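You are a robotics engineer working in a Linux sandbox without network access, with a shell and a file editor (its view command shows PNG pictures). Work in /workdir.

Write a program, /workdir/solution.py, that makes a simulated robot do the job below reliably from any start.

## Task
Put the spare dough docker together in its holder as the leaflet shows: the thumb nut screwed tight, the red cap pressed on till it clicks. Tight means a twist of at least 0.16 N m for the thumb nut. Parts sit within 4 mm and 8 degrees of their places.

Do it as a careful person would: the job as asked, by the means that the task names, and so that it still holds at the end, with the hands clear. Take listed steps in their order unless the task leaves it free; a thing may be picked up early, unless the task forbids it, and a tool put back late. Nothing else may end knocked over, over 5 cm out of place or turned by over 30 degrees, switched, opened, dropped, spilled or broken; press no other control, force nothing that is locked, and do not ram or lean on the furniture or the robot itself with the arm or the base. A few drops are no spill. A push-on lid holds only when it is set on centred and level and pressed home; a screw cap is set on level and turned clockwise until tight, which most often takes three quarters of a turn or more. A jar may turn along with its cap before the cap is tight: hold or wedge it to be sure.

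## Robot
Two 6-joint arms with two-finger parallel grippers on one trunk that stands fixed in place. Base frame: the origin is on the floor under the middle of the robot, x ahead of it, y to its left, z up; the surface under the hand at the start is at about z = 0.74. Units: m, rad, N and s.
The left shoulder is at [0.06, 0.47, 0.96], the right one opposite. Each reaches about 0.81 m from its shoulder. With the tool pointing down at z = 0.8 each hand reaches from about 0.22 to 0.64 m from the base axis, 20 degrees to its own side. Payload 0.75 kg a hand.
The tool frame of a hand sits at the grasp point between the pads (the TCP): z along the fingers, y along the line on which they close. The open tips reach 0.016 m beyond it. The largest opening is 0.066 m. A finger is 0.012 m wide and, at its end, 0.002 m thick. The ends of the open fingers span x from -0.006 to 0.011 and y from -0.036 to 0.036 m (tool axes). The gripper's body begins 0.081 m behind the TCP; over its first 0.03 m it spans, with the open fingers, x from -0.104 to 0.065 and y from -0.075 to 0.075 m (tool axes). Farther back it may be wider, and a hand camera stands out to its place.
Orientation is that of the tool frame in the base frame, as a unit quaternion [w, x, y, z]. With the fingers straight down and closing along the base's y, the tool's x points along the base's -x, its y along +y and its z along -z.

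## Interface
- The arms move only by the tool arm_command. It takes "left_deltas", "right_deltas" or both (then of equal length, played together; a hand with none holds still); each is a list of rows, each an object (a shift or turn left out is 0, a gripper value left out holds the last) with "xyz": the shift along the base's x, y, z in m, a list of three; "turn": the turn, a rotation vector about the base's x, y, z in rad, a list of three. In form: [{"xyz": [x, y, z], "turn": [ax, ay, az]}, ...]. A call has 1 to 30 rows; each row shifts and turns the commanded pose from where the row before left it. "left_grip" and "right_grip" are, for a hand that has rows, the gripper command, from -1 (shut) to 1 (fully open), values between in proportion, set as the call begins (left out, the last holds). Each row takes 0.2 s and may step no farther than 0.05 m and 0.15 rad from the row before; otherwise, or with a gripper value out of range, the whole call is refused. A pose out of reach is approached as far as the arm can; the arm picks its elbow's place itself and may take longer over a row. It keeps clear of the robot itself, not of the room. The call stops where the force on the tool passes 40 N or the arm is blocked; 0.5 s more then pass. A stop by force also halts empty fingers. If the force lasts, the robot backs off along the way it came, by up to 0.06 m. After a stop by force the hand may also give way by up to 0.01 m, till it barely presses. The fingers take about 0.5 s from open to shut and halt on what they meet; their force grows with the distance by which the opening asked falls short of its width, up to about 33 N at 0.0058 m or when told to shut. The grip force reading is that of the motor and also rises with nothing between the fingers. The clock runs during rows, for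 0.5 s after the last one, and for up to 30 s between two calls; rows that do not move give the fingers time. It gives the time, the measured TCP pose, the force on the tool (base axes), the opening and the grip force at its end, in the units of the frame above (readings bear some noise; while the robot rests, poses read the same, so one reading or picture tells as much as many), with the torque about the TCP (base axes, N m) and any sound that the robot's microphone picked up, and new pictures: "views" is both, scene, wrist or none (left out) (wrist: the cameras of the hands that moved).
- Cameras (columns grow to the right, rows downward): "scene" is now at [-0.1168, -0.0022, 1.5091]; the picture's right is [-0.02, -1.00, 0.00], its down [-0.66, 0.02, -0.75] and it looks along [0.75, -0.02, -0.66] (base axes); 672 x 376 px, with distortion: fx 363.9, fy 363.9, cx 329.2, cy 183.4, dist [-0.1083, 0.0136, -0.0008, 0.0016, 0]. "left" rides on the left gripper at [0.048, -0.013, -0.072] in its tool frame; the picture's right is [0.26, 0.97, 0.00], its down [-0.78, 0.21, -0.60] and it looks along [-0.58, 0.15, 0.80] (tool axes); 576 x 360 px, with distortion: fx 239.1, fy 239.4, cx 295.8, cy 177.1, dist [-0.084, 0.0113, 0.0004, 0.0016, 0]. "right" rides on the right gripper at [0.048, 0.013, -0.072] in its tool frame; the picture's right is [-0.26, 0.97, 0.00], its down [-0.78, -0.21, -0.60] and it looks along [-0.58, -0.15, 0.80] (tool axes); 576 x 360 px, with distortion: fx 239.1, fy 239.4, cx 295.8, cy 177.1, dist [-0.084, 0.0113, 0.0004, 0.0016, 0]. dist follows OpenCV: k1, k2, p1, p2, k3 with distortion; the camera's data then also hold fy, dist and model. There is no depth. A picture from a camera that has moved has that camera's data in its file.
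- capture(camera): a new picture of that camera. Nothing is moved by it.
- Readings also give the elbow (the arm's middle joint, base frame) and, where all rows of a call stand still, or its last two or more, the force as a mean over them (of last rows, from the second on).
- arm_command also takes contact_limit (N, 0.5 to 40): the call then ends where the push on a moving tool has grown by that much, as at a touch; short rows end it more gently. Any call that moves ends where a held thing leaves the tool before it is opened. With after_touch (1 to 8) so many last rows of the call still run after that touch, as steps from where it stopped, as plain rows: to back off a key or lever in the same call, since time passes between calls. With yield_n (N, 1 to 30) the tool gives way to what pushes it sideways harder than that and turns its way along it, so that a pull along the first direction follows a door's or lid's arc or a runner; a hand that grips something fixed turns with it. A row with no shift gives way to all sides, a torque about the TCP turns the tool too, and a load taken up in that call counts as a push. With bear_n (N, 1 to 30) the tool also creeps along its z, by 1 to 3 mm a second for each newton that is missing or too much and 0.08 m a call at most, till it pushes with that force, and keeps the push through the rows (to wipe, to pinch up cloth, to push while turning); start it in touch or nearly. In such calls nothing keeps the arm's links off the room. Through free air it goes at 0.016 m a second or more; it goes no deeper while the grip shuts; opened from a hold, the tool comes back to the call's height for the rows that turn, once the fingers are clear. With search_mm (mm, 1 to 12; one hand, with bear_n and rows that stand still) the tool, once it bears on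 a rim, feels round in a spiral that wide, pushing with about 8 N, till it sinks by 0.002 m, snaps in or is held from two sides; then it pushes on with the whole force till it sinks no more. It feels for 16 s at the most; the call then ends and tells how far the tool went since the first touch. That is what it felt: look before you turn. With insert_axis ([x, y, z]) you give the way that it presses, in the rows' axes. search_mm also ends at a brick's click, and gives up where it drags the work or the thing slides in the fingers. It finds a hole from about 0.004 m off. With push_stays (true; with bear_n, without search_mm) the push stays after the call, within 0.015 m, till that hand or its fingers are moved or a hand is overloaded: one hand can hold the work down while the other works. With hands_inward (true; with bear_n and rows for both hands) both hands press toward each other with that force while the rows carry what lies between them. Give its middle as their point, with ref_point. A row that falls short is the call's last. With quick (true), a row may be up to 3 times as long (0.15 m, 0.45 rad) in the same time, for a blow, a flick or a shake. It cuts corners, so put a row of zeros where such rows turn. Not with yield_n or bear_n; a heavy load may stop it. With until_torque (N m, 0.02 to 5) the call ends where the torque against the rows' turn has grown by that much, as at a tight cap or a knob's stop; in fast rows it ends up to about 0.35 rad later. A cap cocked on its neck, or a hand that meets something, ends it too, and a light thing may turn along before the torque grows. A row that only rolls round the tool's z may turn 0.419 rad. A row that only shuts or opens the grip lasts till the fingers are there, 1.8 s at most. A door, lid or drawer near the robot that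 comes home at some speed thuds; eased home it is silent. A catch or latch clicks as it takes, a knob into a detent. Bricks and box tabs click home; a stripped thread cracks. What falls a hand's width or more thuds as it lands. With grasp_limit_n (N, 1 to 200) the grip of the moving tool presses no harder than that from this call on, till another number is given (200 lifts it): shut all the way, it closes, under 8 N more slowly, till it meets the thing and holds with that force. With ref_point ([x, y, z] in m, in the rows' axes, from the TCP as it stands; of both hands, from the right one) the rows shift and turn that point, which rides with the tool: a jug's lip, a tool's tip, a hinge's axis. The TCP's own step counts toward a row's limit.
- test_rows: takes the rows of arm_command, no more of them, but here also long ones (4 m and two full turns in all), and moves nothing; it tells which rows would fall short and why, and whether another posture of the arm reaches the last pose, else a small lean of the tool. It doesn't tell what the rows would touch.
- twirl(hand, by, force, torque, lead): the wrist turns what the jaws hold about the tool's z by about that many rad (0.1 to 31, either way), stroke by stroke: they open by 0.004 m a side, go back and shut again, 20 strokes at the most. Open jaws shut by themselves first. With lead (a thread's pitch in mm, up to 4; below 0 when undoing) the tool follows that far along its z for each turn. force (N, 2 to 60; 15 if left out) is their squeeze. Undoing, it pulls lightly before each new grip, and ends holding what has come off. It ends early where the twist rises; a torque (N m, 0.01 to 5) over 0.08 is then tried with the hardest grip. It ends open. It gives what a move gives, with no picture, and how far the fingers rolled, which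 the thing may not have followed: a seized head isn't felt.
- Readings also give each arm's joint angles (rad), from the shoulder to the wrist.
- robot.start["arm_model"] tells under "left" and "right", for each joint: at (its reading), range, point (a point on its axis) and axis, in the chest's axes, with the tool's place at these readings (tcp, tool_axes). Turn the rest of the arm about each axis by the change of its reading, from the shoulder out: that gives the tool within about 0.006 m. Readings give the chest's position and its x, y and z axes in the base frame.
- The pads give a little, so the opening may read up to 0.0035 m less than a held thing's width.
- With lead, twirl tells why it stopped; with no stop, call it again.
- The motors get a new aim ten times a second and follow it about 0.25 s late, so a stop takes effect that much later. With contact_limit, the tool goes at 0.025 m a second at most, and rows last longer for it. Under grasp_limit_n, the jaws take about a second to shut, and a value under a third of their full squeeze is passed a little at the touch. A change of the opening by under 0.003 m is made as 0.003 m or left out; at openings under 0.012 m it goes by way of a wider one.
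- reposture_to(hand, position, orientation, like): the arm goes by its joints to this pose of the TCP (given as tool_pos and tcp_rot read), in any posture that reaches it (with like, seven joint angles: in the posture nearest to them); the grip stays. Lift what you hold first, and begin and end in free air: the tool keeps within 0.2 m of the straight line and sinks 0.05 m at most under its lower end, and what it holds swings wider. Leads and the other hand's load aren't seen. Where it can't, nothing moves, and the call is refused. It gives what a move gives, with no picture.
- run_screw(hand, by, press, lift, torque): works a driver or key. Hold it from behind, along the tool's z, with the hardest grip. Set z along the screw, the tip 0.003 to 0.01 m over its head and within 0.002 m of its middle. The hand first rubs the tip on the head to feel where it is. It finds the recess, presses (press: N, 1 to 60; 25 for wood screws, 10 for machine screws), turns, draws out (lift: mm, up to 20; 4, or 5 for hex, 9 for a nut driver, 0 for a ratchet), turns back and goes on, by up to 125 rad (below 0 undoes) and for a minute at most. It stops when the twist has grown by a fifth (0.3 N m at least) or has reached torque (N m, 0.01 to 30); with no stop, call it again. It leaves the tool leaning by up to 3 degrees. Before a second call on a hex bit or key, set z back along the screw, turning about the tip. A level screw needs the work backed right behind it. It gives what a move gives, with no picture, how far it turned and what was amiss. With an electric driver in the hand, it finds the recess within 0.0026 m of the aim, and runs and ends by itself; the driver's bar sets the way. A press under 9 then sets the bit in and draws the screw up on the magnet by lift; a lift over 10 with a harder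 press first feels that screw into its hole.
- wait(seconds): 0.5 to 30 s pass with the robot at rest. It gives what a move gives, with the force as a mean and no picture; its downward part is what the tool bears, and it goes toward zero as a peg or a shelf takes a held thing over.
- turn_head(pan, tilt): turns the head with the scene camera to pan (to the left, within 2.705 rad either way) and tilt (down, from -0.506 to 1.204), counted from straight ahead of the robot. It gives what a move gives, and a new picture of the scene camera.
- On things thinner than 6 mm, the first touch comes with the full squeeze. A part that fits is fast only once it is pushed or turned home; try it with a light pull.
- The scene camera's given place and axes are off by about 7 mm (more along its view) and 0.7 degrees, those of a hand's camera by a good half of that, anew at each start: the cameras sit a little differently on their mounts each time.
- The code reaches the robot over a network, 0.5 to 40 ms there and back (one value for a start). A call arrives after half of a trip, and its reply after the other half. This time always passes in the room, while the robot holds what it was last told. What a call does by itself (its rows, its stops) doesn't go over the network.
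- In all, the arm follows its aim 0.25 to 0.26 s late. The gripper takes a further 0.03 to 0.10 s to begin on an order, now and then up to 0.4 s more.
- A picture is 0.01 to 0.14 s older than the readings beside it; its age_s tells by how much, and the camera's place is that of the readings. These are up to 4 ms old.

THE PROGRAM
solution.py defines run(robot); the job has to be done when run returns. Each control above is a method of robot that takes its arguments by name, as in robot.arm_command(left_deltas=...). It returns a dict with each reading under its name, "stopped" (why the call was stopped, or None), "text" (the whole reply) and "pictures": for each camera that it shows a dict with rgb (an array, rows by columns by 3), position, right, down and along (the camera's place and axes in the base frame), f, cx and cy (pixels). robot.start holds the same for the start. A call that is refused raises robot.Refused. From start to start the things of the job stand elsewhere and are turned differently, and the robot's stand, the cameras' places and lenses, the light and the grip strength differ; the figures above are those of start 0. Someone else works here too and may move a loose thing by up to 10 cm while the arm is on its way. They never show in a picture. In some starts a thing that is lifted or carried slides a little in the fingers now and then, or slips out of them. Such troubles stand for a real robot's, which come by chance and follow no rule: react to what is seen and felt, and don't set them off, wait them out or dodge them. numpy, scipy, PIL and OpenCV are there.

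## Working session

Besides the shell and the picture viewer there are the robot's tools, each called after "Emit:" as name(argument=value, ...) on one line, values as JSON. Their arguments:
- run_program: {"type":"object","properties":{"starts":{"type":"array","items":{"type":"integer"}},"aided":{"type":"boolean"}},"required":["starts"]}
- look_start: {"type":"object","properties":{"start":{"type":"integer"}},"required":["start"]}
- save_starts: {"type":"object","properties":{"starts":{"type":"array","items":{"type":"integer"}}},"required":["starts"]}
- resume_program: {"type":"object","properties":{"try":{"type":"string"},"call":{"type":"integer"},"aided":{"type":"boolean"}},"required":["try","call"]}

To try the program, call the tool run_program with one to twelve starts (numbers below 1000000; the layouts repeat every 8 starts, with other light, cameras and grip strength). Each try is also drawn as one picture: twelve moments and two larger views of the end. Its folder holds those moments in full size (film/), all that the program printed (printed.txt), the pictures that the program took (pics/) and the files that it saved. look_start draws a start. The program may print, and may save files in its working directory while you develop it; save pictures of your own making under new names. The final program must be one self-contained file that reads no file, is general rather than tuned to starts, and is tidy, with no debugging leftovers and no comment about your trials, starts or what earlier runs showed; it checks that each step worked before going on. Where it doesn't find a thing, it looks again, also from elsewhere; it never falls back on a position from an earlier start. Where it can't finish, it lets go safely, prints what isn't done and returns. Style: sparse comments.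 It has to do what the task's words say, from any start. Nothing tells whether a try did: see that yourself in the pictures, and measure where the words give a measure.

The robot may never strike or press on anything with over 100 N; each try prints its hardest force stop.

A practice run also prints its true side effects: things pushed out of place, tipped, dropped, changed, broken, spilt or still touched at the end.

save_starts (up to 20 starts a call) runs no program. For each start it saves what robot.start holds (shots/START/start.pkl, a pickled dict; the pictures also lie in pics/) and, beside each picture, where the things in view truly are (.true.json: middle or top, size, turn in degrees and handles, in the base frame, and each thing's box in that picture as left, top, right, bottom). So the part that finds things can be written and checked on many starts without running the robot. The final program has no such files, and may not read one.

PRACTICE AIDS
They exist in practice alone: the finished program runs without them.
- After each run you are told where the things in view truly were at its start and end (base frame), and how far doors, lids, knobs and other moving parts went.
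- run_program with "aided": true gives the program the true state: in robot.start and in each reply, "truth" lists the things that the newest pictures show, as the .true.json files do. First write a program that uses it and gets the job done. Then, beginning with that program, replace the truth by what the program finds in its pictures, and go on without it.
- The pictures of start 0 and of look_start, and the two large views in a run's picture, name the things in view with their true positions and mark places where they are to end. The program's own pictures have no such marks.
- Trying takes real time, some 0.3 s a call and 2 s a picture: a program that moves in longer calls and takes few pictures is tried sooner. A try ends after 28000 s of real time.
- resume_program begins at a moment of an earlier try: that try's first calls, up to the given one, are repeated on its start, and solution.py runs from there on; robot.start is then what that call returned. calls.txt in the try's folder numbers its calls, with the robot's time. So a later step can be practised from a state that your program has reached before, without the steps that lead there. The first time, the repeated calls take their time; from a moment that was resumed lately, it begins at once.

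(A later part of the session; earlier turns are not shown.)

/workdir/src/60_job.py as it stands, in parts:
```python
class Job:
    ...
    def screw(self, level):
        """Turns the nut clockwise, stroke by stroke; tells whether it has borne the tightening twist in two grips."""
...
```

Emit:
run_program(starts=[49,44,45,54,47,50], aided=true)

```text
start 49: the program ran to its end; ended at 1144 s after 821 calls; force stops 0; side effects: none; picture: runs/024_start49/film.png
truly, at the start (base frame, m): brass bush middle [0.647, -0.11, 0.744], turned -117.0 degrees; spiked wheel middle [0.453, 0.054, 0.745], turned -116.0 degrees; wheel spacer middle [0.438, -0.065, 0.744], turned -87.0 degrees; spiked wheel middle [0.463, 0.176, 0.745], turned -105.0 degrees; wheel spacer middle [0.381, -0.038, 0.744], turned -103.0 degrees; spiked wheel middle [0.478, 0.386, 0.745], turned -43.0 degrees; wheel spacer middle [0.391, -0.153, 0.744], turned -60.0 degrees; spiked wheel middle [0.58, 0.123, 0.745], turned -75.0 degrees; wheel spacer middle [0.5, -0.108, 0.744], turned -34.0 degrees; spiked wheel middle [0.586, 0.241, 0.745], turned -38.0 degrees; wheel spacer middle [0.55, -0.088, 0.744], turned -78.0 degrees; spiked wheel middle [0.583, 0.391, 0.745], turned -50.0 degrees; brass bush middle [0.597, -0.043, 0.744], turned -88.0 degrees; thumb nut middle [0.522, -0.32, 0.746], turned -118.0 degrees; axle cap middle [0.6, -0.242, 0.748], turned -68.0 degrees; docker frame middle [0.626, 0.03, 0.838], turned -90.0 degrees
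truly, at the end (base frame, m): brass bush middle [0.536, 0.03, 0.893], turned -71.0 degrees; spiked wheel middle [0.535, 0.031, 0.79], turned -117.0 degrees; spiked wheel middle [0.535, 0.03, 0.809], turned -105.0 degrees; spiked wheel middle [0.536, 0.03, 0.865], turned -79.0 degrees; wheel spacer middle [0.536, 0.03, 0.874], turned -49.0 degrees; spiked wheel middle [0.536, 0.03, 0.846], turned -74.0 degrees; wheel spacer middle [0.536, 0.03, 0.856], turned -26.0 degrees; spiked wheel middle [0.536, 0.03, 0.827], turned -55.0 degrees; spiked wheel middle [0.536, 0.029, 0.884], turned -79.0 degrees; thumb nut middle [0.535, 0.03, 0.906], turned -91.0 degrees; axle cap middle [0.535, 0.03, 0.923], turned -31.0 degrees; dough docker leaflet middle [0.805, 0.3, 0.873], turned -105.0 degrees
                                                                                                                                                                                                                                                                                                                                                                                                                                                                                                                                                                                                                                                                                                                                                                                                                                                                                                                                                                                                                                                                                                                                                                                                                                                                                                                                                                                                                                                                                                                                                                                                                                                            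                                                                                                                                                                                                                                                                                                                                                                                                                                                                                                                                                                                                                                                                                                                                                                                                                                                                                                 
DONE calls 821 clock 1143.9 real 3842

start 44: the program ran to its end; ended at 1152 s after 833 calls; force stops 0; side effects: none; picture: runs/024_start44/film.png
truly, at the start (base frame, m): brass bush middle [0.607, -0.146, 0.744], turned -80.0 degrees; spiked wheel middle [0.428, 0.047, 0.745], turned -95.0 degrees; wheel spacer middle [0.468, -0.086, 0.744], turned -97.0 degrees; spiked wheel middle [0.426, 0.132, 0.745], turned -56.0 degrees; wheel spacer middle [0.467, -0.274, 0.744], turned -92.0 degrees; spiked wheel middle [0.473, 0.275, 0.745], turned -71.0 degrees; wheel spacer middle [0.395, -0.199, 0.744], turned -107.0 degrees; spiked wheel middle [0.671, 0.095, 0.745], turned -68.0 degrees; wheel spacer middle [0.517, -0.198, 0.744], turned -61.0 degrees; spiked wheel middle [0.527, 0.11, 0.745], turned -42.0 degrees; wheel spacer middle [0.666, -0.158, 0.744], turned -79.0 degrees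; spiked wheel middle [0.607, 0.237, 0.745], turned -35.0 degrees; brass bush middle [0.578, -0.223, 0.744], turned -97.0 degrees; thumb nut middle [0.577, -0.325, 0.746], turned -80.0 degrees; axle cap middle [0.687, -0.236, 0.748], turned -102.0 degrees; docker frame middle [0.626, -0.07, 0.838], turned -90.0 degrees
truly, at the end (base frame, m): brass bush middle [0.536, -0.071, 0.893], turned -78.0 degrees; spiked wheel middle [0.536, -0.07, 0.79], turned -53.0 degrees; wheel spacer middle [0.536, -0.07, 0.799], turned -92.0 degrees; spiked wheel middle [0.536, -0.07, 0.809], turned -49.0 degrees; wheel spacer middle [0.536, -0.071, 0.856], turned -78.0 degrees; spiked wheel middle [0.535, -0.071, 0.884], turned -84.0 degrees; wheel spacer middle [0.536, -0.071, 0.837], turned -108.0 degrees; spiked wheel middle [0.536, -0.071, 0.846], turned -94.0 degrees; wheel spacer middle [0.536, -0.07, 0.818], turned -38.0 degrees; spiked wheel middle [0.536, -0.07, 0.827], turned -65.0 degrees; wheel spacer middle [0.536, -0.071, 0.874], turned -69.0 degrees; spiked wheel middle [0.536, -0.071, 0.865], turned -51.0 degrees; thumb nut middle [0.535, -0.071, 0.906], turned -76.0 degrees; axle cap middle [0.535, -0.071, 0.923], turned -66.0 degrees; docker frame middle [0.626, -0.07, 0.838], turned -90.0 degrees
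                                                                                                                                                                                                                                                                                                                                                                                                                                                                                                                                                                                                                                                                                                                                                                                                                                                                                                                                                                                                                                                                                                                                                                                                                                                                                                                                                                                                                                                                                                                                                                                                                                                                                                                                                                                                                                                                                                                                                                                                                                                                                                                                                                                                                                                                                                                                                                                                                                                                                                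                                                             
DONE calls 833 clock 1152.2 real 3751

start 45: the program ran to its end; ended at 1145 s after 840 calls; force stops 0; side effects: none; picture: runs/024_start45/film.png
truly, at the start (base frame, m): brass bush middle [0.615, -0.198, 0.744], turned -68.0 degrees; spiked wheel middle [0.4, -0.062, 0.745], turned -100.0 degrees; wheel spacer middle [0.527, -0.138, 0.744], turned -114.0 degrees; spiked wheel middle [0.451, 0.125, 0.745], turned -83.0 degrees; wheel spacer middle [0.478, -0.183, 0.744], turned -114.0 degrees; spiked wheel middle [0.393, 0.227, 0.745], turned -60.0 degrees; wheel spacer middle [0.513, -0.339, 0.744], turned -69.0 degrees; spiked wheel middle [0.518, 0.027, 0.745], turned -62.0 degrees; wheel spacer middle [0.637, -0.269, 0.744], turned -67.0 degrees; spiked wheel middle [0.545, 0.157, 0.745], turned -21.0 degrees; wheel spacer middle [0.563, -0.237, 0.744], turned -75.0 degrees; spiked wheel middle [0.543, 0.265, 0.745], turned -18.0 degrees; brass bush middle [0.695, -0.258, 0.744], turned -91.0 degrees; thumb nut middle [0.599, -0.441, 0.746], turned -100.0 degrees; axle cap middle [0.656, -0.377, 0.748], turned -70.0 degrees; docker frame middle [0.626, -0.07, 0.838], turned -90.0 degrees
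truly, at the end (base frame, m): spiked wheel middle [0.535, -0.07, 0.79], turned -124.0 degrees; wheel spacer middle [0.536, -0.07, 0.818], turned -114.0 degrees; spiked wheel middle [0.536, -0.07, 0.809], turned -84.0 degrees; wheel spacer middle [0.535, -0.07, 0.799], turned -94.0 degrees; spiked wheel middle [0.535, -0.07, 0.865], turned -64.0 degrees; wheel spacer middle [0.535, -0.07, 0.856], turned -34.0 degrees; spiked wheel middle [0.536, -0.07, 0.846], turned -84.0 degrees; wheel spacer middle [0.535, -0.07, 0.874], turned -34.0 degrees; spiked wheel middle [0.535, -0.07, 0.827], turned -26.0 degrees; wheel spacer middle [0.536, -0.07, 0.837], turned -47.0 degrees; spiked wheel middle [0.535, -0.07, 0.884], turned -34.0 degrees; brass bush middle [0.535, -0.07, 0.893], turned -57.0 degrees; thumb nut middle [0.535, -0.07, 0.906], turned -59.0 degrees; axle cap middle [0.535, -0.07, 0.923], turned -60.0 degrees; dough docker leaflet middle [0.784, 0.249, 0.873], turned -101.0 degrees; docker frame middle [0.626, -0.07, 0.838], turned -90.0 degrees
                                                                                                                                                                                                                                                                                                                                                                                                                                                                                                                                                                                                                                                                                                                                                                                                                                                                                                                                                                                                                                                                                                                                                                                                                                                                                                                                                                             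                                                                                                                                                                                                                                                                                                                                                                                                                                                                                                                                                                                                                                                                                                                                                                                                                                                                                                                                                                                                                                                                                                                                                                                
DONE calls 840 clock 1145.0 real 3849

start 54: the program ran to its end; ended at 1096 s after 806 calls; force stops 0; side effects: none; picture: runs/024_start54/film.png
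truly, at the start (base frame, m): brass bush middle [0.626, -0.134, 0.744], turned -108.0 degrees; spiked wheel middle [0.393, -0.028, 0.745], turned -84.0 degrees; wheel spacer middle [0.418, -0.125, 0.744], turned -81.0 degrees; spiked wheel middle [0.474, 0.062, 0.745], turned -70.0 degrees; wheel spacer middle [0.367, -0.168, 0.744], turned -56.0 degrees; spiked wheel middle [0.347, 0.133, 0.745], turned -69.0 degrees; wheel spacer middle [0.471, -0.27, 0.744], turned -94.0 degrees; spiked wheel middle [0.602, 0.019, 0.745], turned -53.0 degrees; wheel spacer middle [0.645, -0.189, 0.744], turned -55.0 degrees; spiked wheel middle [0.473, 0.157, 0.745], turned -53.0 degrees; wheel spacer middle [0.494, -0.141, 0.744], turned -45.0 degrees; spiked wheel middle [0.653, 0.299, 0.745], turned -42.0 degrees; brass bush middle [0.625, -0.307, 0.744], turned -85.0 degrees; thumb nut middle [0.392, -0.378, 0.746], turned -122.0 degrees; axle cap middle [0.588, -0.421, 0.748], turned -94.0 degrees; docker frame middle [0.626, -0.07, 0.838], turned -90.0 degrees
truly, at the end (base frame, m): spiked wheel middle [0.535, -0.07, 0.79], turned -98.0 degrees; wheel spacer middle [0.535, -0.07, 0.818], turned -89.0 degrees; spiked wheel middle [0.535, -0.07, 0.809], turned -67.0 degrees; wheel spacer middle [0.535, -0.07, 0.837], turned -66.0 degrees; spiked wheel middle [0.535, -0.07, 0.846], turned -61.0 degrees; wheel spacer middle [0.535, -0.07, 0.856], turned -78.0 degrees; spiked wheel middle [0.535, -0.07, 0.865], turned -67.0 degrees; wheel spacer middle [0.535, -0.071, 0.874], turned -24.0 degrees; spiked wheel middle [0.535, -0.07, 0.827], turned -65.0 degrees; wheel spacer middle [0.536, -0.07, 0.799], turned -40.0 degrees; spiked wheel middle [0.535, -0.071, 0.884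], turned -51.0 degrees; brass bush middle [0.536, -0.071, 0.893], turned -39.0 degrees; thumb nut middle [0.536, -0.071, 0.906], turned -97.0 degrees; axle cap middle [0.536, -0.071, 0.923], turned -60.0 degrees; docker frame middle [0.626, -0.07, 0.838], turned -90.0 degrees
                                                                                                                                                                                                                                                                                                                                                                                                                                                                                                                                                                                                                                                                                                                                                                                                                                                                                                                                                                                                                                                                                                                                                                                                                                                                                                                                                                                                                                                                                                                                                                                                                                                                                                                                                                                                                                                                                                                                                                                                                                                                                                                                                                                                          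                                                                                                                                                                                                                                                                                                                                                   
DONE calls 806 clock 1095.6 real 3569

start 47: the program ran to its end; ended at 1137 s after 849 calls; force stops 0; side effects: none; picture: runs/024_start47/film.png
truly, at the start (base frame, m): brass bush middle [0.599, -0.068, 0.744], turned -123.0 degrees; spiked wheel middle [0.44, 0.075, 0.745], turned -119.0 degrees; wheel spacer middle [0.453, -0.044, 0.744], turned -96.0 degrees; spiked wheel middle [0.452, 0.182, 0.745], turned -113.0 degrees; wheel spacer middle [0.423, -0.166, 0.744], turned -50.0 degrees; spiked wheel middle [0.459, 0.345, 0.745], turned -30.0 degrees; wheel spacer middle [0.374, -0.162, 0.744], turned -41.0 degrees; spiked wheel middle [0.651, 0.118, 0.745], turned -91.0 degrees; wheel spacer middle [0.537, -0.103, 0.744], turned -38.0 degrees; spiked wheel middle [0.544, 0.233, 0.745], turned -44.0 degrees; wheel spacer middle [0.42, -0.088, 0.744], turned -47.0 degrees; spiked wheel middle [0.606, 0.373, 0.745], turned -22.0 degrees; brass bush middle [0.592, -0.197, 0.744], turned -70.0 degrees; thumb nut middle [0.448, -0.279, 0.746], turned -58.0 degrees; axle cap middle [0.545, -0.27, 0.748], turned -53.0 degrees; docker frame middle [0.626, 0.03, 0.838], turned -90.0 degrees
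truly, at the end (base frame, m): spiked wheel middle [0.535, 0.03, 0.79], turned -117.0 degrees; spiked wheel middle [0.535, 0.03, 0.809], turned -112.0 degrees; wheel spacer middle [0.535, 0.03, 0.874], turned -11.0 degrees; spiked wheel middle [0.535, 0.03, 0.865], turned -41.0 degrees; wheel spacer middle [0.535, 0.03, 0.856], turned -36.0 degrees; spiked wheel middle [0.535, 0.03, 0.846], turned -85.0 degrees; spiked wheel middle [0.535, 0.03, 0.827], turned -53.0 degrees; spiked wheel middle [0.535, 0.03, 0.884], turned -41.0 degrees; brass bush middle [0.535, 0.03, 0.893], turned -24.0 degrees; thumb nut middle [0.535, 0.03, 0.906], turned -39.0 degrees; axle cap middle [0.535, 0.03, 0.923], turned -29.0 degrees
                                                                                                                                                                                                                                                                                                                                                                                                                                                                                                                                                                                                                                                                                                                                                                                                                                                                                                                                                                                                                                                                                                                                                                                                                                                                                                                                                                                                                                                                                                                                                                                                                                                                                                                                      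                                                                                                                                                                                                                                                                                                                                                                                                                                                                                                                                                                                                                                                                                                                                                                                                                       
DONE calls 849 clock 1136.7 real 3848

start 50: the program ran to its end; ended at 1172 s after 831 calls; force stops 0; side effects: none; picture: runs/024_start50/film.png
truly, at the start (base frame, m): brass bush middle [0.467, 0.029, 0.744], turned -51.0 degrees; spiked wheel middle [0.449, 0.152, 0.745], turned -50.0 degrees; wheel spacer middle [0.54, -0.201, 0.744], turned -104.0 degrees; spiked wheel middle [0.467, 0.251, 0.745], turned -53.0 degrees; wheel spacer middle [0.423, -0.099, 0.744], turned -69.0 degrees; spiked wheel middle [0.405, 0.363, 0.745], turned -57.0 degrees; wheel spacer middle [0.529, -0.296, 0.744], turned -84.0 degrees; spiked wheel middle [0.68, 0.198, 0.745], turned -61.0 degrees; wheel spacer middle [0.515, -0.05, 0.744], turned -96.0 degrees; spiked wheel middle [0.586, 0.199, 0.745], turned -59.0 degrees; wheel spacer middle [0.444, -0.047, 0.744], turned -45.0 degrees; spiked wheel middle [0.613, 0.326, 0.745], turned -20.0 degrees; brass bush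 middle [0.653, -0.098, 0.744], turned -82.0 degrees; thumb nut middle [0.362, -0.185, 0.746], turned -107.0 degrees; axle cap middle [0.644, -0.313, 0.748], turned -66.0 degrees
truly, at the end (base frame, m): spiked wheel middle [0.536, 0.03, 0.79], turned -61.0 degrees; wheel spacer middle [0.535, 0.03, 0.837], turned -90.0 degrees; spiked wheel middle [0.535, 0.03, 0.827], turned -60.0 degrees; wheel spacer middle [0.535, 0.03, 0.856], turned -40.0 degrees; spiked wheel middle [0.535, 0.03, 0.865], turned -81.0 degrees; wheel spacer middle [0.535, 0.03, 0.874], turned -51.0 degrees; spiked wheel middle [0.535, 0.03, 0.884], turned -51.0 degrees; spiked wheel middle [0.535, 0.03, 0.809], turned -90.0 degrees; spiked wheel middle [0.535, 0.03, 0.846], turned -60.0 degrees; brass bush middle [0.535, 0.03, 0.893], turned -9.0 degrees; thumb nut middle [0.536, 0.03, 0.906], turned -86.0 degrees; axle cap middle [0.536, 0.03, 0.923], turned -47.0 degrees
                                                                                                                                                                                                                                                                                                                                                                                                                                                                                                                                                                                                                                                                                                                                                                                                                                                                                                                                                                                                                                                                                                                                                                                                                                                                                                                                                                                                                                                                                      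                                                                                                                                                                                                                                                                                                                                                                                                                                                                                                                                                                                                                                                                                                                                                                                                                                                                                                                                                                                                                                                                       
DONE calls 831 clock 1172.2 real 3892
```

```bash
cd /workdir; cp -r src bak/src_$(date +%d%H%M); ls runs | tail -8; wc -l src/*
```

```text
023_start51
023_start54
024_start44
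024_start45
024_start47
024_start49
024_start50
024_start54
   77 src/00_head.py
   64 src/10_chain.py
  215 src/20_view.py
  218 src/30_survey.py
  177 src/40_arm.py
  113 src/50_plan.py
  396 src/60_job.py
 1260 total
```

```bash
cd /workdir; for d in runs/024*; do echo == $d; grep -E "WRENCH|SCREWED|nut T|CAUGHT|SETBACK|DONE|FAILED" $d/printed.txt | cut -c1-200; done
```

```text
== runs/024_start44
    WRENCH [43. 12.  6. 41.]
    WRENCH [50. 30. 15. 13.]
SCREWED True 1004.6
   nut T[  7.4   5.6 -18.4] yaw -77.0 tilt 0
    WRENCH [56. 45. 31. 28.]
   nut T[  7.4   4.6 -18.4] yaw -77.0 tilt 0
    WRENCH [35. 25. 18. 43.]
   nut T[  7.4   5.6 -18.4] yaw -77.0 tilt 0
    WRENCH [22. 27.  6. 10.]
   nut T[  7.4   5.6 -18.4] yaw -77.0 tilt 0
    WRENCH [31. 58. 46. 35.]
   nut T[  7.4   6.6 -18.4] yaw -77.0 tilt 0
    WRENCH [25.  9. 35. 48.]
DONE calls 833 clock 1152.2 real 3751
== runs/024_start45
    WRENCH [ 4.  4. -4.  3.]
    WRENCH [-1.  2.  2.  4.]
    WRENCH [ 8. -5. -3.  6.]
    WRENCH [17. 33. 43. 23.]
    WRENCH [27. 42. 33. 20.]
SCREWED True 1000.9
   nut T[ -2.2  -5.8 -17.3] yaw -60.0 tilt 1
    WRENCH [29. 20. 42. 27.]
   nut T[ -2.2  -5.8 -17.3] yaw -60.0 tilt 1
    WRENCH [11. 31. 29. 22.]
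   nut T[ -2.2  -5.8 -17.3] yaw -60.0 tilt 1
    WRENCH [20. 35. 30. 35.]
   nut T[ -2.2  -5.8 -17.3] yaw -60.0 tilt 1
    WRENCH [37. 24. 16. 43.]
   nut T[ -3.2  -8.8 -17.3] yaw -59.0 tilt 1
    WRENCH [42. 25. 20. 12.]
DONE calls 840 clock 1145.0 real 3849
== runs/024_start47
    CAUGHT #353 r514 [ 0.3 -0.  56.2] e[ 0 42  5  7  8 -7] F[ 1.3  0.5 -2.8] Tz-0.01 w32.8
    WRENCH [-5. -2.  4.  8.]
    WRENCH [2. 2. 2. 4.]
    WRENCH [21. 12. 32. 30.]
    WRENCH [37. 33. 20. 17.]
SCREWED True 985.6
   nut T[  0.4   5.  -16.6] yaw -40.0 tilt 0
    WRENCH [50. 39. 21. 12.]
   nut T[  0.4   4.  -16.6] yaw -39.0 tilt 0
    WRENCH [20. 15. 17. 44.]
   nut T[  0.4   5.  -16.6] yaw -40.0 tilt 0
    WRENCH [37. 17. 19. 29.]
   nut T[  0.4   5.  -16.6] yaw -40.0 tilt 0
    WRENCH [40. 55. 28. 25.]
   nut T[  0.4   5.  -16.6] yaw -39.0 tilt 0
    WRENCH [ 9. 23. 40. 47.]
DONE calls 849 clock 1136.7 real 3848
== runs/024_start49
SETBACK the left arm stopped: stopped in row 7 (left hand): the held thing left the tool; the commanded pose is now the measured one
    WRENCH [12. 11. 20. 36.]
    WRENCH [-5. 23. 34. 38.]
SCREWED True 979.6
   nut T[  5.    5.9 -19.2] yaw -92.0 tilt 0
    WRENCH [18. 21.  3. 24.]
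   nut T[  6.    4.9 -19.2] yaw -92.0 tilt 0
    WRENCH [-8. 19. 25. 36.]
   nut T[  6.    6.9 -19.2] yaw -92.0 tilt 0
    WRENCH [13. -1. 12. 30.]
   nut T[  6.    5.9 -19.2] yaw -92.0 tilt 0
    WRENCH [35. 26. 20.  4.]
   nut T[  6.    4.9 -19.2] yaw -91.0 tilt 0
    WRENCH [13. 37. 41. 27.]
SETBACK the cap is not where it was
DONE calls 821 clock 1143.9 real 3842
== runs/024_start50
SETBACK the wheel is not where it was
    CAUGHT #288 r415 [-0.7  0.6 77.4] e[ 0 35 11 -3  2  2] F[ 5.2 -0.5 -1.5] Tz0.02 w32.9
    WRENCH [6. 2. 8. 2.]
    WRENCH [-3.  3.  6. 15.]
    WRENCH [11. 12. 15. 25.]
    WRENCH [23. 24. 49. 36.]
SCREWED True 1020.2
   nut T[ -1.1  -4.4 -16.8] yaw -86.0 tilt 0
    WRENCH [21. 15. 34. 50.]
   nut T[ -1.1  -1.4 -16.8] yaw -86.0 tilt 1
    WRENCH [ 7. 46. 28. 32.]
   nut T[ -1.1  -1.4 -16.8] yaw -86.0 tilt 0
    WRENCH [10.  1. 18. 40.]
   nut T[ -1.1  -1.4 -16.8] yaw -86.0 tilt 1
    WRENCH [ 30.  22. -10.  24.]
   nut T[ -1.1  -3.4 -16.8] yaw -86.0 tilt 0
    WRENCH [22. 33. 35. 26.]
DONE calls 831 clock 1172.2 real 3892
== runs/024_start54
    WRENCH [ 9. 19. 20. 32.]
    WRENCH [ 7. 35. 69. 44.]
SCREWED True 952.4
   nut T[ -3.9  -0.5 -17.7] yaw -98.0 tilt 0
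    WRENCH [51. 37. 23. 49.]
   nut T[ -2.9   0.5 -17.7] yaw -97.0 tilt 1
    WRENCH [18. 35. 66. 45.]
   nut T[ -3.9   0.5 -17.7] yaw -97.0 tilt 1
    WRENCH [36. 13. 50. 52.]
   nut T[ -3.9   0.5 -17.7] yaw -97.0 tilt 1
    WRENCH [50. 45. 31. 30.]
   nut T[ -2.9   0.5 -17.7] yaw -97.0 tilt 1
    WRENCH [43. 62. 43. 47.]
DONE calls 806 clock 1095.6 real 3569
```

```bash
cd /workdir
cat src/00_head.py src/40_arm.py src/50_plan.py
```

```text
"""Assembles the dough docker: bush, wheels and spacers, bush, thumb nut, cap."""
from collections import namedtuple
from contextlib import suppress

import cv2
import numpy as np
from scipy.ndimage import map_coordinates
from scipy.optimize import least_squares
from scipy.spatial.transform import Rotation

deg = np.radians
norm = np.linalg.norm
UP = np.array([0., 0., 1.])
TABLE = 0.74
AXLE_RADIUS, AXLE_TOP, THREAD = .004, TABLE + .184, .024
TIGHT = .16
TILT = deg(49)
HIGH = AXLE_TOP + .065
PLATE_TOP, COLLAR, HANDLE_LEVEL = TABLE + .01, TABLE + .0355, TABLE + .098
PITCH, NUT_RESTS, NUT_SEAT, CAP_SEAT = .00125, AXLE_TOP - .0105, AXLE_TOP - .018, AXLE_TOP - .0005
CORNER = np.array([.0086, 0, .016])  # the fingertips' lower corner, in tool axes

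Shape = namedtuple('Shape', 'radius height wall bore extent')
SHAPES = {
    'bush': Shape(.0079, .009, .009, .0048, .008),
    'wheel': Shape(.0176, .010, .010, .0048, .028),
    'spacer': Shape(.0109, .009, .009, .0048, .011),
    'nut': Shape(.015, .012, .012, .0043, .015),
    'cap': Shape(.0076, .016, .013, 0., .008),
}
Blob = namedtuple('Blob', 'kind pixel place')
Part = namedtuple('Part', 'kind place phase')
Hold = namedtuple('Hold', 'kind centre tilt')  # centre in tool axes; the tool's tilt that holds it level
ORDER = ['bush'] + ['wheel', 'spacer'] * 5 + ['wheel', 'bush', 'nut', 'cap']


class Trouble(Exception):
    """The job cannot go on."""


class Setback(Exception):
    """A step failed and may be tried again."""


def unit(v):
    return np.asarray(v, float) / max(norm(v), 1e-12)


def turn(v):
    return cv2.Rodrigues(np.asarray(v, float))[0]


def rotvec(R):
    return Rotation.from_matrix(R).as_rotvec()


def heading(angle):
    return np.array([np.cos(angle), np.sin(angle), 0.])


def bearing(v):
    return np.arctan2(v[1], v[0])


def wrap(angle, period=2 * np.pi):
    return (angle + period / 2) % period - period / 2


def grid(*axes):
    return np.stack(np.meshgrid(*axes, indexing='ij'), -1).reshape(-1, len(axes))


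def attitude(azimuth, tilt):
    """Tool axes with the fingers leaning by tilt from straight down toward azimuth."""
    return turn(azimuth * UP) @ turn([0, -tilt, 0]) @ np.diag([-1., 1., -1.])




class Link:
    """The robot and its newest readings."""

    def __init__(self, robot):
        self.robot, self.reply, self.clicked = robot, robot.start, False

    def call(self, name, **arguments):
        self.reply = getattr(self.robot, name)(**arguments)
        self.clicked |= any(sound in str(self.reply.get('heard')) for sound in ('snap', 'click'))
        return self.reply

    def picture(self, camera):
        return self.robot.capture(camera=camera)['pictures'][camera]


class Arm:
    """Moves one arm in joint space, allowing for the play and sag of its joints."""
    STIFFNESS = np.array([200, 300, 200, 60, 100, 30])

    def __init__(self, link, side):
        self.link, self.side, self.chain = link, side, Chain(link.reply, side)
        self.outward = np.sign(self.chain.shoulder[1])
        self.resync()

    def resync(self):
        """After a stop the robot aims so that the arm stays where it is."""
        self.command = self.lead(self.q, self.q)
        self.command_pose = self.chain.forward(self.command)[:2]

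    def reading(self, name):
        return np.array(self.link.reply[f'{self.side}_{name}'])

    @property
    def q(self):
        return self.chain.read_joints(self.link.reply)

    @property
    def axes(self):
        return self.chain.true(self.q)[1]

    def point(self, at=CORNER, q=None):
        p, R, _ = self.chain.true(self.q if q is None else q)
        return p + R @ at

    def radial(self, place):
        return bearing(place - self.chain.shoulder)

    def reach(self, place):
        return norm((place - self.chain.shoulder)[:2])

    def solve(self, place, R=None, at=CORNER, near=None):
        """Joints that bring the tool's point at to place, with the wrist unflipped or as in near; else None."""
        R = attitude(self.radial(place), TILT) if R is None else R
        waist = self.radial(place) * np.sign(self.chain.axes[0, 2])
        seeds = [near] if near is not None else [np.array([waist, .5, 1.4, 0, pitch, 0]) for pitch in (.6, -.6)]
        found = [self.chain.inverse(place - R @ at, R, seed) for seed in seeds]
        return min((q for q in found if q is not None), key=lambda q: abs(q[3]), default=None)

    def need(self, *arguments, **options):
        q = self.solve(*arguments, **options)
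        if q is None:
            raise Setback(f'the {self.side} arm cannot reach there')
        return q

    def lead(self, goal, q, boost=0):
        """The command that brings the joints from q to goal and leaves the others in the middle of their play."""
        falling = np.array([2.5, 10 + 45 * self.reach(self.point(q=goal)), 14, 3, 7, 3]) / 1e3
        rising = np.array([-2.5, 4, -3, -3, -3, -3]) / 1e3
        moving = goal - np.where(goal > q, rising, falling) + boost * np.sign(goal - q)
        return np.where(abs(goal - q) > 2e-4, moving, q - (falling + rising) / 2)

    def send(self, commands, step=.02, pace=.07, wait=0, opening=None):
        """Plays joint commands as rows; gives why it stopped, or None."""
        rows, options = [{}] * wait, {}
        for goal in commands:
            p, R, _ = self.chain.forward(goal)
            way, angle = norm(p - self.command_pose[0]), norm(rotvec(R @ self.command_pose[1].T))
            count = int(max(way / step, angle / .14, abs(goal - self.command).max() / pace)) + 1
            for q in np.linspace(self.command, goal, count + 1)[1:]:
                (p, R, _), (old_p, old_R) = self.chain.forward(q), self.command_pose
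                # The robot rounds each row, so round here and carry the remainder.
                shift, twist = (p - old_p).round(4), deg(np.degrees(rotvec(R @ old_R.T)).round(2))
                rows.append({'xyz': shift.tolist(), 'turn': twist.tolist()})
                self.command_pose = old_p + shift, turn(twist) @ old_R
            self.command = goal
        rows.append({})
        if opening is not None:
            options[f'{self.side}_grip'] = float(np.clip(opening / .033 - 1, -1, 1))
        for first in range(0, len(rows), 30):
            reply = self.link.call('arm_command', **{f'{self.side}_deltas': rows[first:first + 30]}, **options)
            if reply['stopped'] or 'now the measured' in reply['text']:
                self.resync()
                return reply['stopped'] or 'fell short'
        return None

    def go(self, *path, **options):
        stop = self.send([self.lead(b, a) for a, b in zip((self.q,) + path, path)], **options)
        if stop and stop != 'fell short':
            raise Setback(f'the {self.side} arm stopped: {stop}')

    def travel(self, goal):
        """A long move through free air."""
        command = np.clip(self.lead(goal, self.q), *self.chain.limits.T)
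        p, R, _ = self.chain.forward(command)
        try:
            reply = self.link.call('reposture_to', hand=self.side, position=p.tolist(),
                                   orientation=np.roll(Rotation.from_matrix(R).as_quat(), 1).tolist(),
                                   like=np.insert(command, 2, 0).tolist())
        except self.link.robot.Refused:
            return self.go(goal)
        self.command, self.command_pose = command, (p, R)
        if reply['stopped']:
            self.resync()
            raise Setback(f"the {self.side} arm stopped: {reply['stopped']}")

    def carry(self, goal):
        """A long move at a gentle pace."""
        self.go(goal)
        if abs(self.q - goal).max() > .3:
            self.travel(goal)

    def grip(self, opening):
        self.send([], wait=2, opening=opening)

    def holds(self, kind):
        return -.005 < self.reading('grip_width') - 2 * SHAPES[kind].radius < .002

    def look(self):
        self.link.call('wait', seconds=.5)  # the picture lags, so the arm has to be at rest
        return View(self.link.picture(self.side), self.chain, self.link.reply)

    def swung(self, q, shift):
        """The joints q with the hand taken sideways, to the left, by the waist."""
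        return q + np.eye(6)[0] * shift / self.reach(self.point(q=q)) * np.sign(self.chain.axes[0, 2])

    def motion(self, at):
        """How the tool's point moves and the tool turns with each joint."""
        _, R, J = self.chain.true(self.q)
        return J[:3] + np.cross(J[3:].T, R @ at).T, J[3:]

    def trim(self, goal, at, tolerance, rounds):
        """Sets the point where sinking by the shoulder will take it to goal; gives the miss that is left."""
        boost, across = np.zeros(6), turn(-self.radial(goal) * UP)[:2]
        for left in range(rounds, -1, -1):
            q, place, (moves, turns) = self.q, self.point(at), self.motion(at)
            landing = across @ (np.eye(3) - np.outer(moves[:, 1], UP) / moves[2, 1])
            miss = landing @ (goal - place)
            wrong = abs(miss) > tolerance
            if not wrong.any() or not left:
                return miss
            wrist = turns[:, 3:]
            pitch = np.r_[0, 0, 0, wrist.T @ np.linalg.solve(wrist @ wrist.T + 1e-3 * np.eye(3), across[1])]
            levers = np.array([pitch, np.eye(6)[0]])[wrong].T
            change = levers @ np.linalg.solve((landing @ moves @ levers)[wrong], miss[wrong])
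            self.send([self.lead(q + change, q, boost)])
            stuck = (self.q - q) * np.sign(change) < abs(change) / 3
            boost = (boost + [7e-4, 0, 0, 1e-3, 2e-3, 1e-3]) * stuck

    def sink(self, depth, at=CORNER):
        """Lowers the point with the shoulder alone, which keeps its place over the goal."""
        q = self.q
        if self.send([self.lead(q - np.eye(6)[1] * depth / self.motion(at)[0][2, 1], q)], step=.03):
            raise Setback(f'the {self.side} arm stopped on its way down')

    def bear(self, force, at):
        """Changes the command so that the point presses straight down with this force."""
        lacking = self.reading('contact_force') - force * UP
        return self.send([self.command + lacking @ self.motion(at)[0] / self.STIFFNESS], step=.006)

    def twist(self, at):
        """The torque on the tool about the upright through its point."""
        return (self.reading('ft_torque') - np.cross(self.axes @ at, self.reading('contact_force')))[2]

    def relax(self):
        self.send([self.lead(self.q, self.q)])


def hand_points(opening):
    """Points over the gripper, in tool axes, and the room that each should keep."""
    fingers = [[x, side * (opening / 2 + y), CORNER[2] - back]
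               for back in (0, .005, .012, .022, .035, .06, .085) for side in (-1, 1)
               for x in np.linspace(CORNER[0] + .2 * back, CORNER[0] - .01 - .35 * min(back, .06), 3)
               for y in (0, min(.0015 + .445 * back, .028))]
    rail = grid([-.035, 0, .035], np.linspace(-.075, .075, 7), [-.081, -.11])
    cameras = np.vstack([grid([-.104, -.07], [-.028, 0, .028], [-.081, -.12]), grid([.062], [-.022, .022], [-.075, -.095])])
    wrist = grid([-.035, .035], [-.035, .035], [-.14, -.17, -.2, -.23])
    points = np.vstack([fingers, rail, cameras, wrist])
    return points, np.minimum(.002 + .12 * (CORNER[2] - points[:, 2]), .012)


class Room:
    """What stands on the table."""
    # From and to along the handle, half width and top of the plate, the block, the cheeks with the handle.
    HOLDER = np.array([[-.035, .186, .045, PLATE_TOP], [-.014, .072, .017, TABLE + .026], [.042, .195, .017, TABLE + .112]])

    def __init__(self, tip, along, parts):
        self.tip, self.along, self.parts = tip, along, parts

    def distances(self, points, but):
        x, y, _ = ((points - self.tip) @ turn(bearing(self.along) * UP)).T
        z = points[:, 2]
        gaps = [np.array([np.maximum(near - x, x - far), abs(y) - half, z - top]) for near, far, half, top in self.HOLDER]
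        posts = [(self.tip, SHAPES['wheel'].extent, AXLE_TOP)]
        posts += [(p.place, SHAPES[p.kind].extent, TABLE + SHAPES[p.kind].height) for p in self.parts if p is not but]
        gaps += [np.array([norm((points - place)[:, :2], axis=1) - radius, z - top]) for place, radius, top in posts]
        return np.min([norm(np.maximum(gap, 0), axis=0) + np.minimum(gap.max(0), 0) for gap in gaps], 0)

    def clearance(self, arm, postures, opening, but=None):
        """The least room that the gripper has to spare in these postures."""
        points, margins = hand_points(opening)
        poses = [arm.chain.true(q) for q in postures]
        return (self.distances(np.vstack([p + points @ R.T for p, R, _ in poses]), but) - np.tile(margins, len(poses))).min()


Pick = namedtuple('Pick', 'cost clearance arm part azimuth high looks')


def opening_for(kind):
    return 2 * SHAPES[kind].radius + (.009 if kind == 'wheel' else .013)


def grip_azimuth(part, wish):
    """The nearest direction of the fingers that suits the part: a wheel is gripped between its spikes."""
    return wish + wrap(part.phase + deg(15) - wish, deg(30)) * (part.kind == 'wheel')


def grip_place(part, azimuth):
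    """Where the fingertips' lower corners go: into the gaps of a wheel's spikes, else just off the table."""
    if part.kind == 'wheel':
        return part.place + .0007 * heading(azimuth) - .0005 * UP
    return part.place - UP * (SHAPES[part.kind].height / 2 - .001)


def over(arm, goal, height):
    """The place at that height from which sinking by the shoulder leads to goal."""
    return goal + height * (UP + heading(arm.radial(goal)) * (arm.chain.shoulder - goal)[2] / arm.reach(goal))


def plan_pick(room, arm, part, azimuth):
    """The postures for taking a part with the fingers pointing toward azimuth, or None."""
    R, goal = attitude(azimuth, TILT), grip_place(part, azimuth)
    down = arm.solve(goal, R)
    if down is None:
        return None
    above = arm.solve(over(arm, goal, .013), R, near=down)
    look = arm.solve(goal + .035 * UP - (.01 + SHAPES[part.kind].extent / 2) * heading(azimuth), R, near=down)
    high = arm.solve(np.r_[(goal - .02 * heading(azimuth))[:2], HIGH])
    if above is None or look is None or high is None:
        return None
    yaw, opening = wrap(azimuth - arm.radial(goal)), opening_for(part.kind)
    options = []
    # Swinging aside should take the hand back rather than on, so that the part stays in the picture.
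    for shift in sorted((.04, -.04), key=lambda shift: shift * (yaw - .15 * arm.outward)):
        aside = arm.swung(look, shift)
        path = [down, above, look, *np.linspace(aside, high, 5), *np.linspace(look, high, 5)]
        options.append((min(room.clearance(arm, path, opening, part), .004), aside))
    clearance, aside = max(options, key=lambda option: option[0])
    straight_wrist = max(0, .2 - min(abs(down[4]), abs(look[4]))) + (down[4] * look[4] < 0)
    stretched = max(0, .45 - down[2])
    cramped = (.004 - clearance) * (30 if clearance > 0 else 300)
    cost = yaw ** 2 + 3 * straight_wrist + stretched + cramped + norm((goal - room.tip)[:2])
    return Pick(cost, clearance, arm, part, azimuth, high, (aside, look))


def best_pick(room, arms, parts, tried):
    """The easiest way to take one of the parts, unlike the ways tried before; or None."""
    def cost(plan):
        return plan.cost + sum(.3 + (old.arm is plan.arm and abs(old.azimuth - plan.azimuth) < .15)
                               for old in tried if norm(old.part.place - plan.part.place) < .02)

    plans = []
    for part in parts:
        for arm in arms:
            middle, step = grip_azimuth(part, arm.radial(part.place)), 30 if part.kind == 'wheel' else 15
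            if arm.reach(part.place) < .76:
                plans += [plan_pick(room, arm, part, middle + deg(yaw)) for yaw in range(-60, 61, step)]
    return min((plan for plan in plans if plan and plan.clearance > -.004), key=cost, default=None)


def plan_carry(room, arm, hold, goal):
    """The posture at goal's height to which a held part can rise on the most direct line, or None."""
    start, extent = arm.point(hold.centre), SHAPES[hold.kind].extent
    for share in (.75, .6, .45, .3, .15, 0):
        gate = arm.solve(np.r_[(start + share * (goal - start))[:2], goal[2]], at=hold.centre)
        if gate is not None and all(room.clearance(arm, [arm.q + t * (gate - arm.q)], 2 * extent) > min(.15 * t, .012 + extent)
                                    for t in np.linspace(0, 1, 13)[1:]):
            return gate
    return None
```

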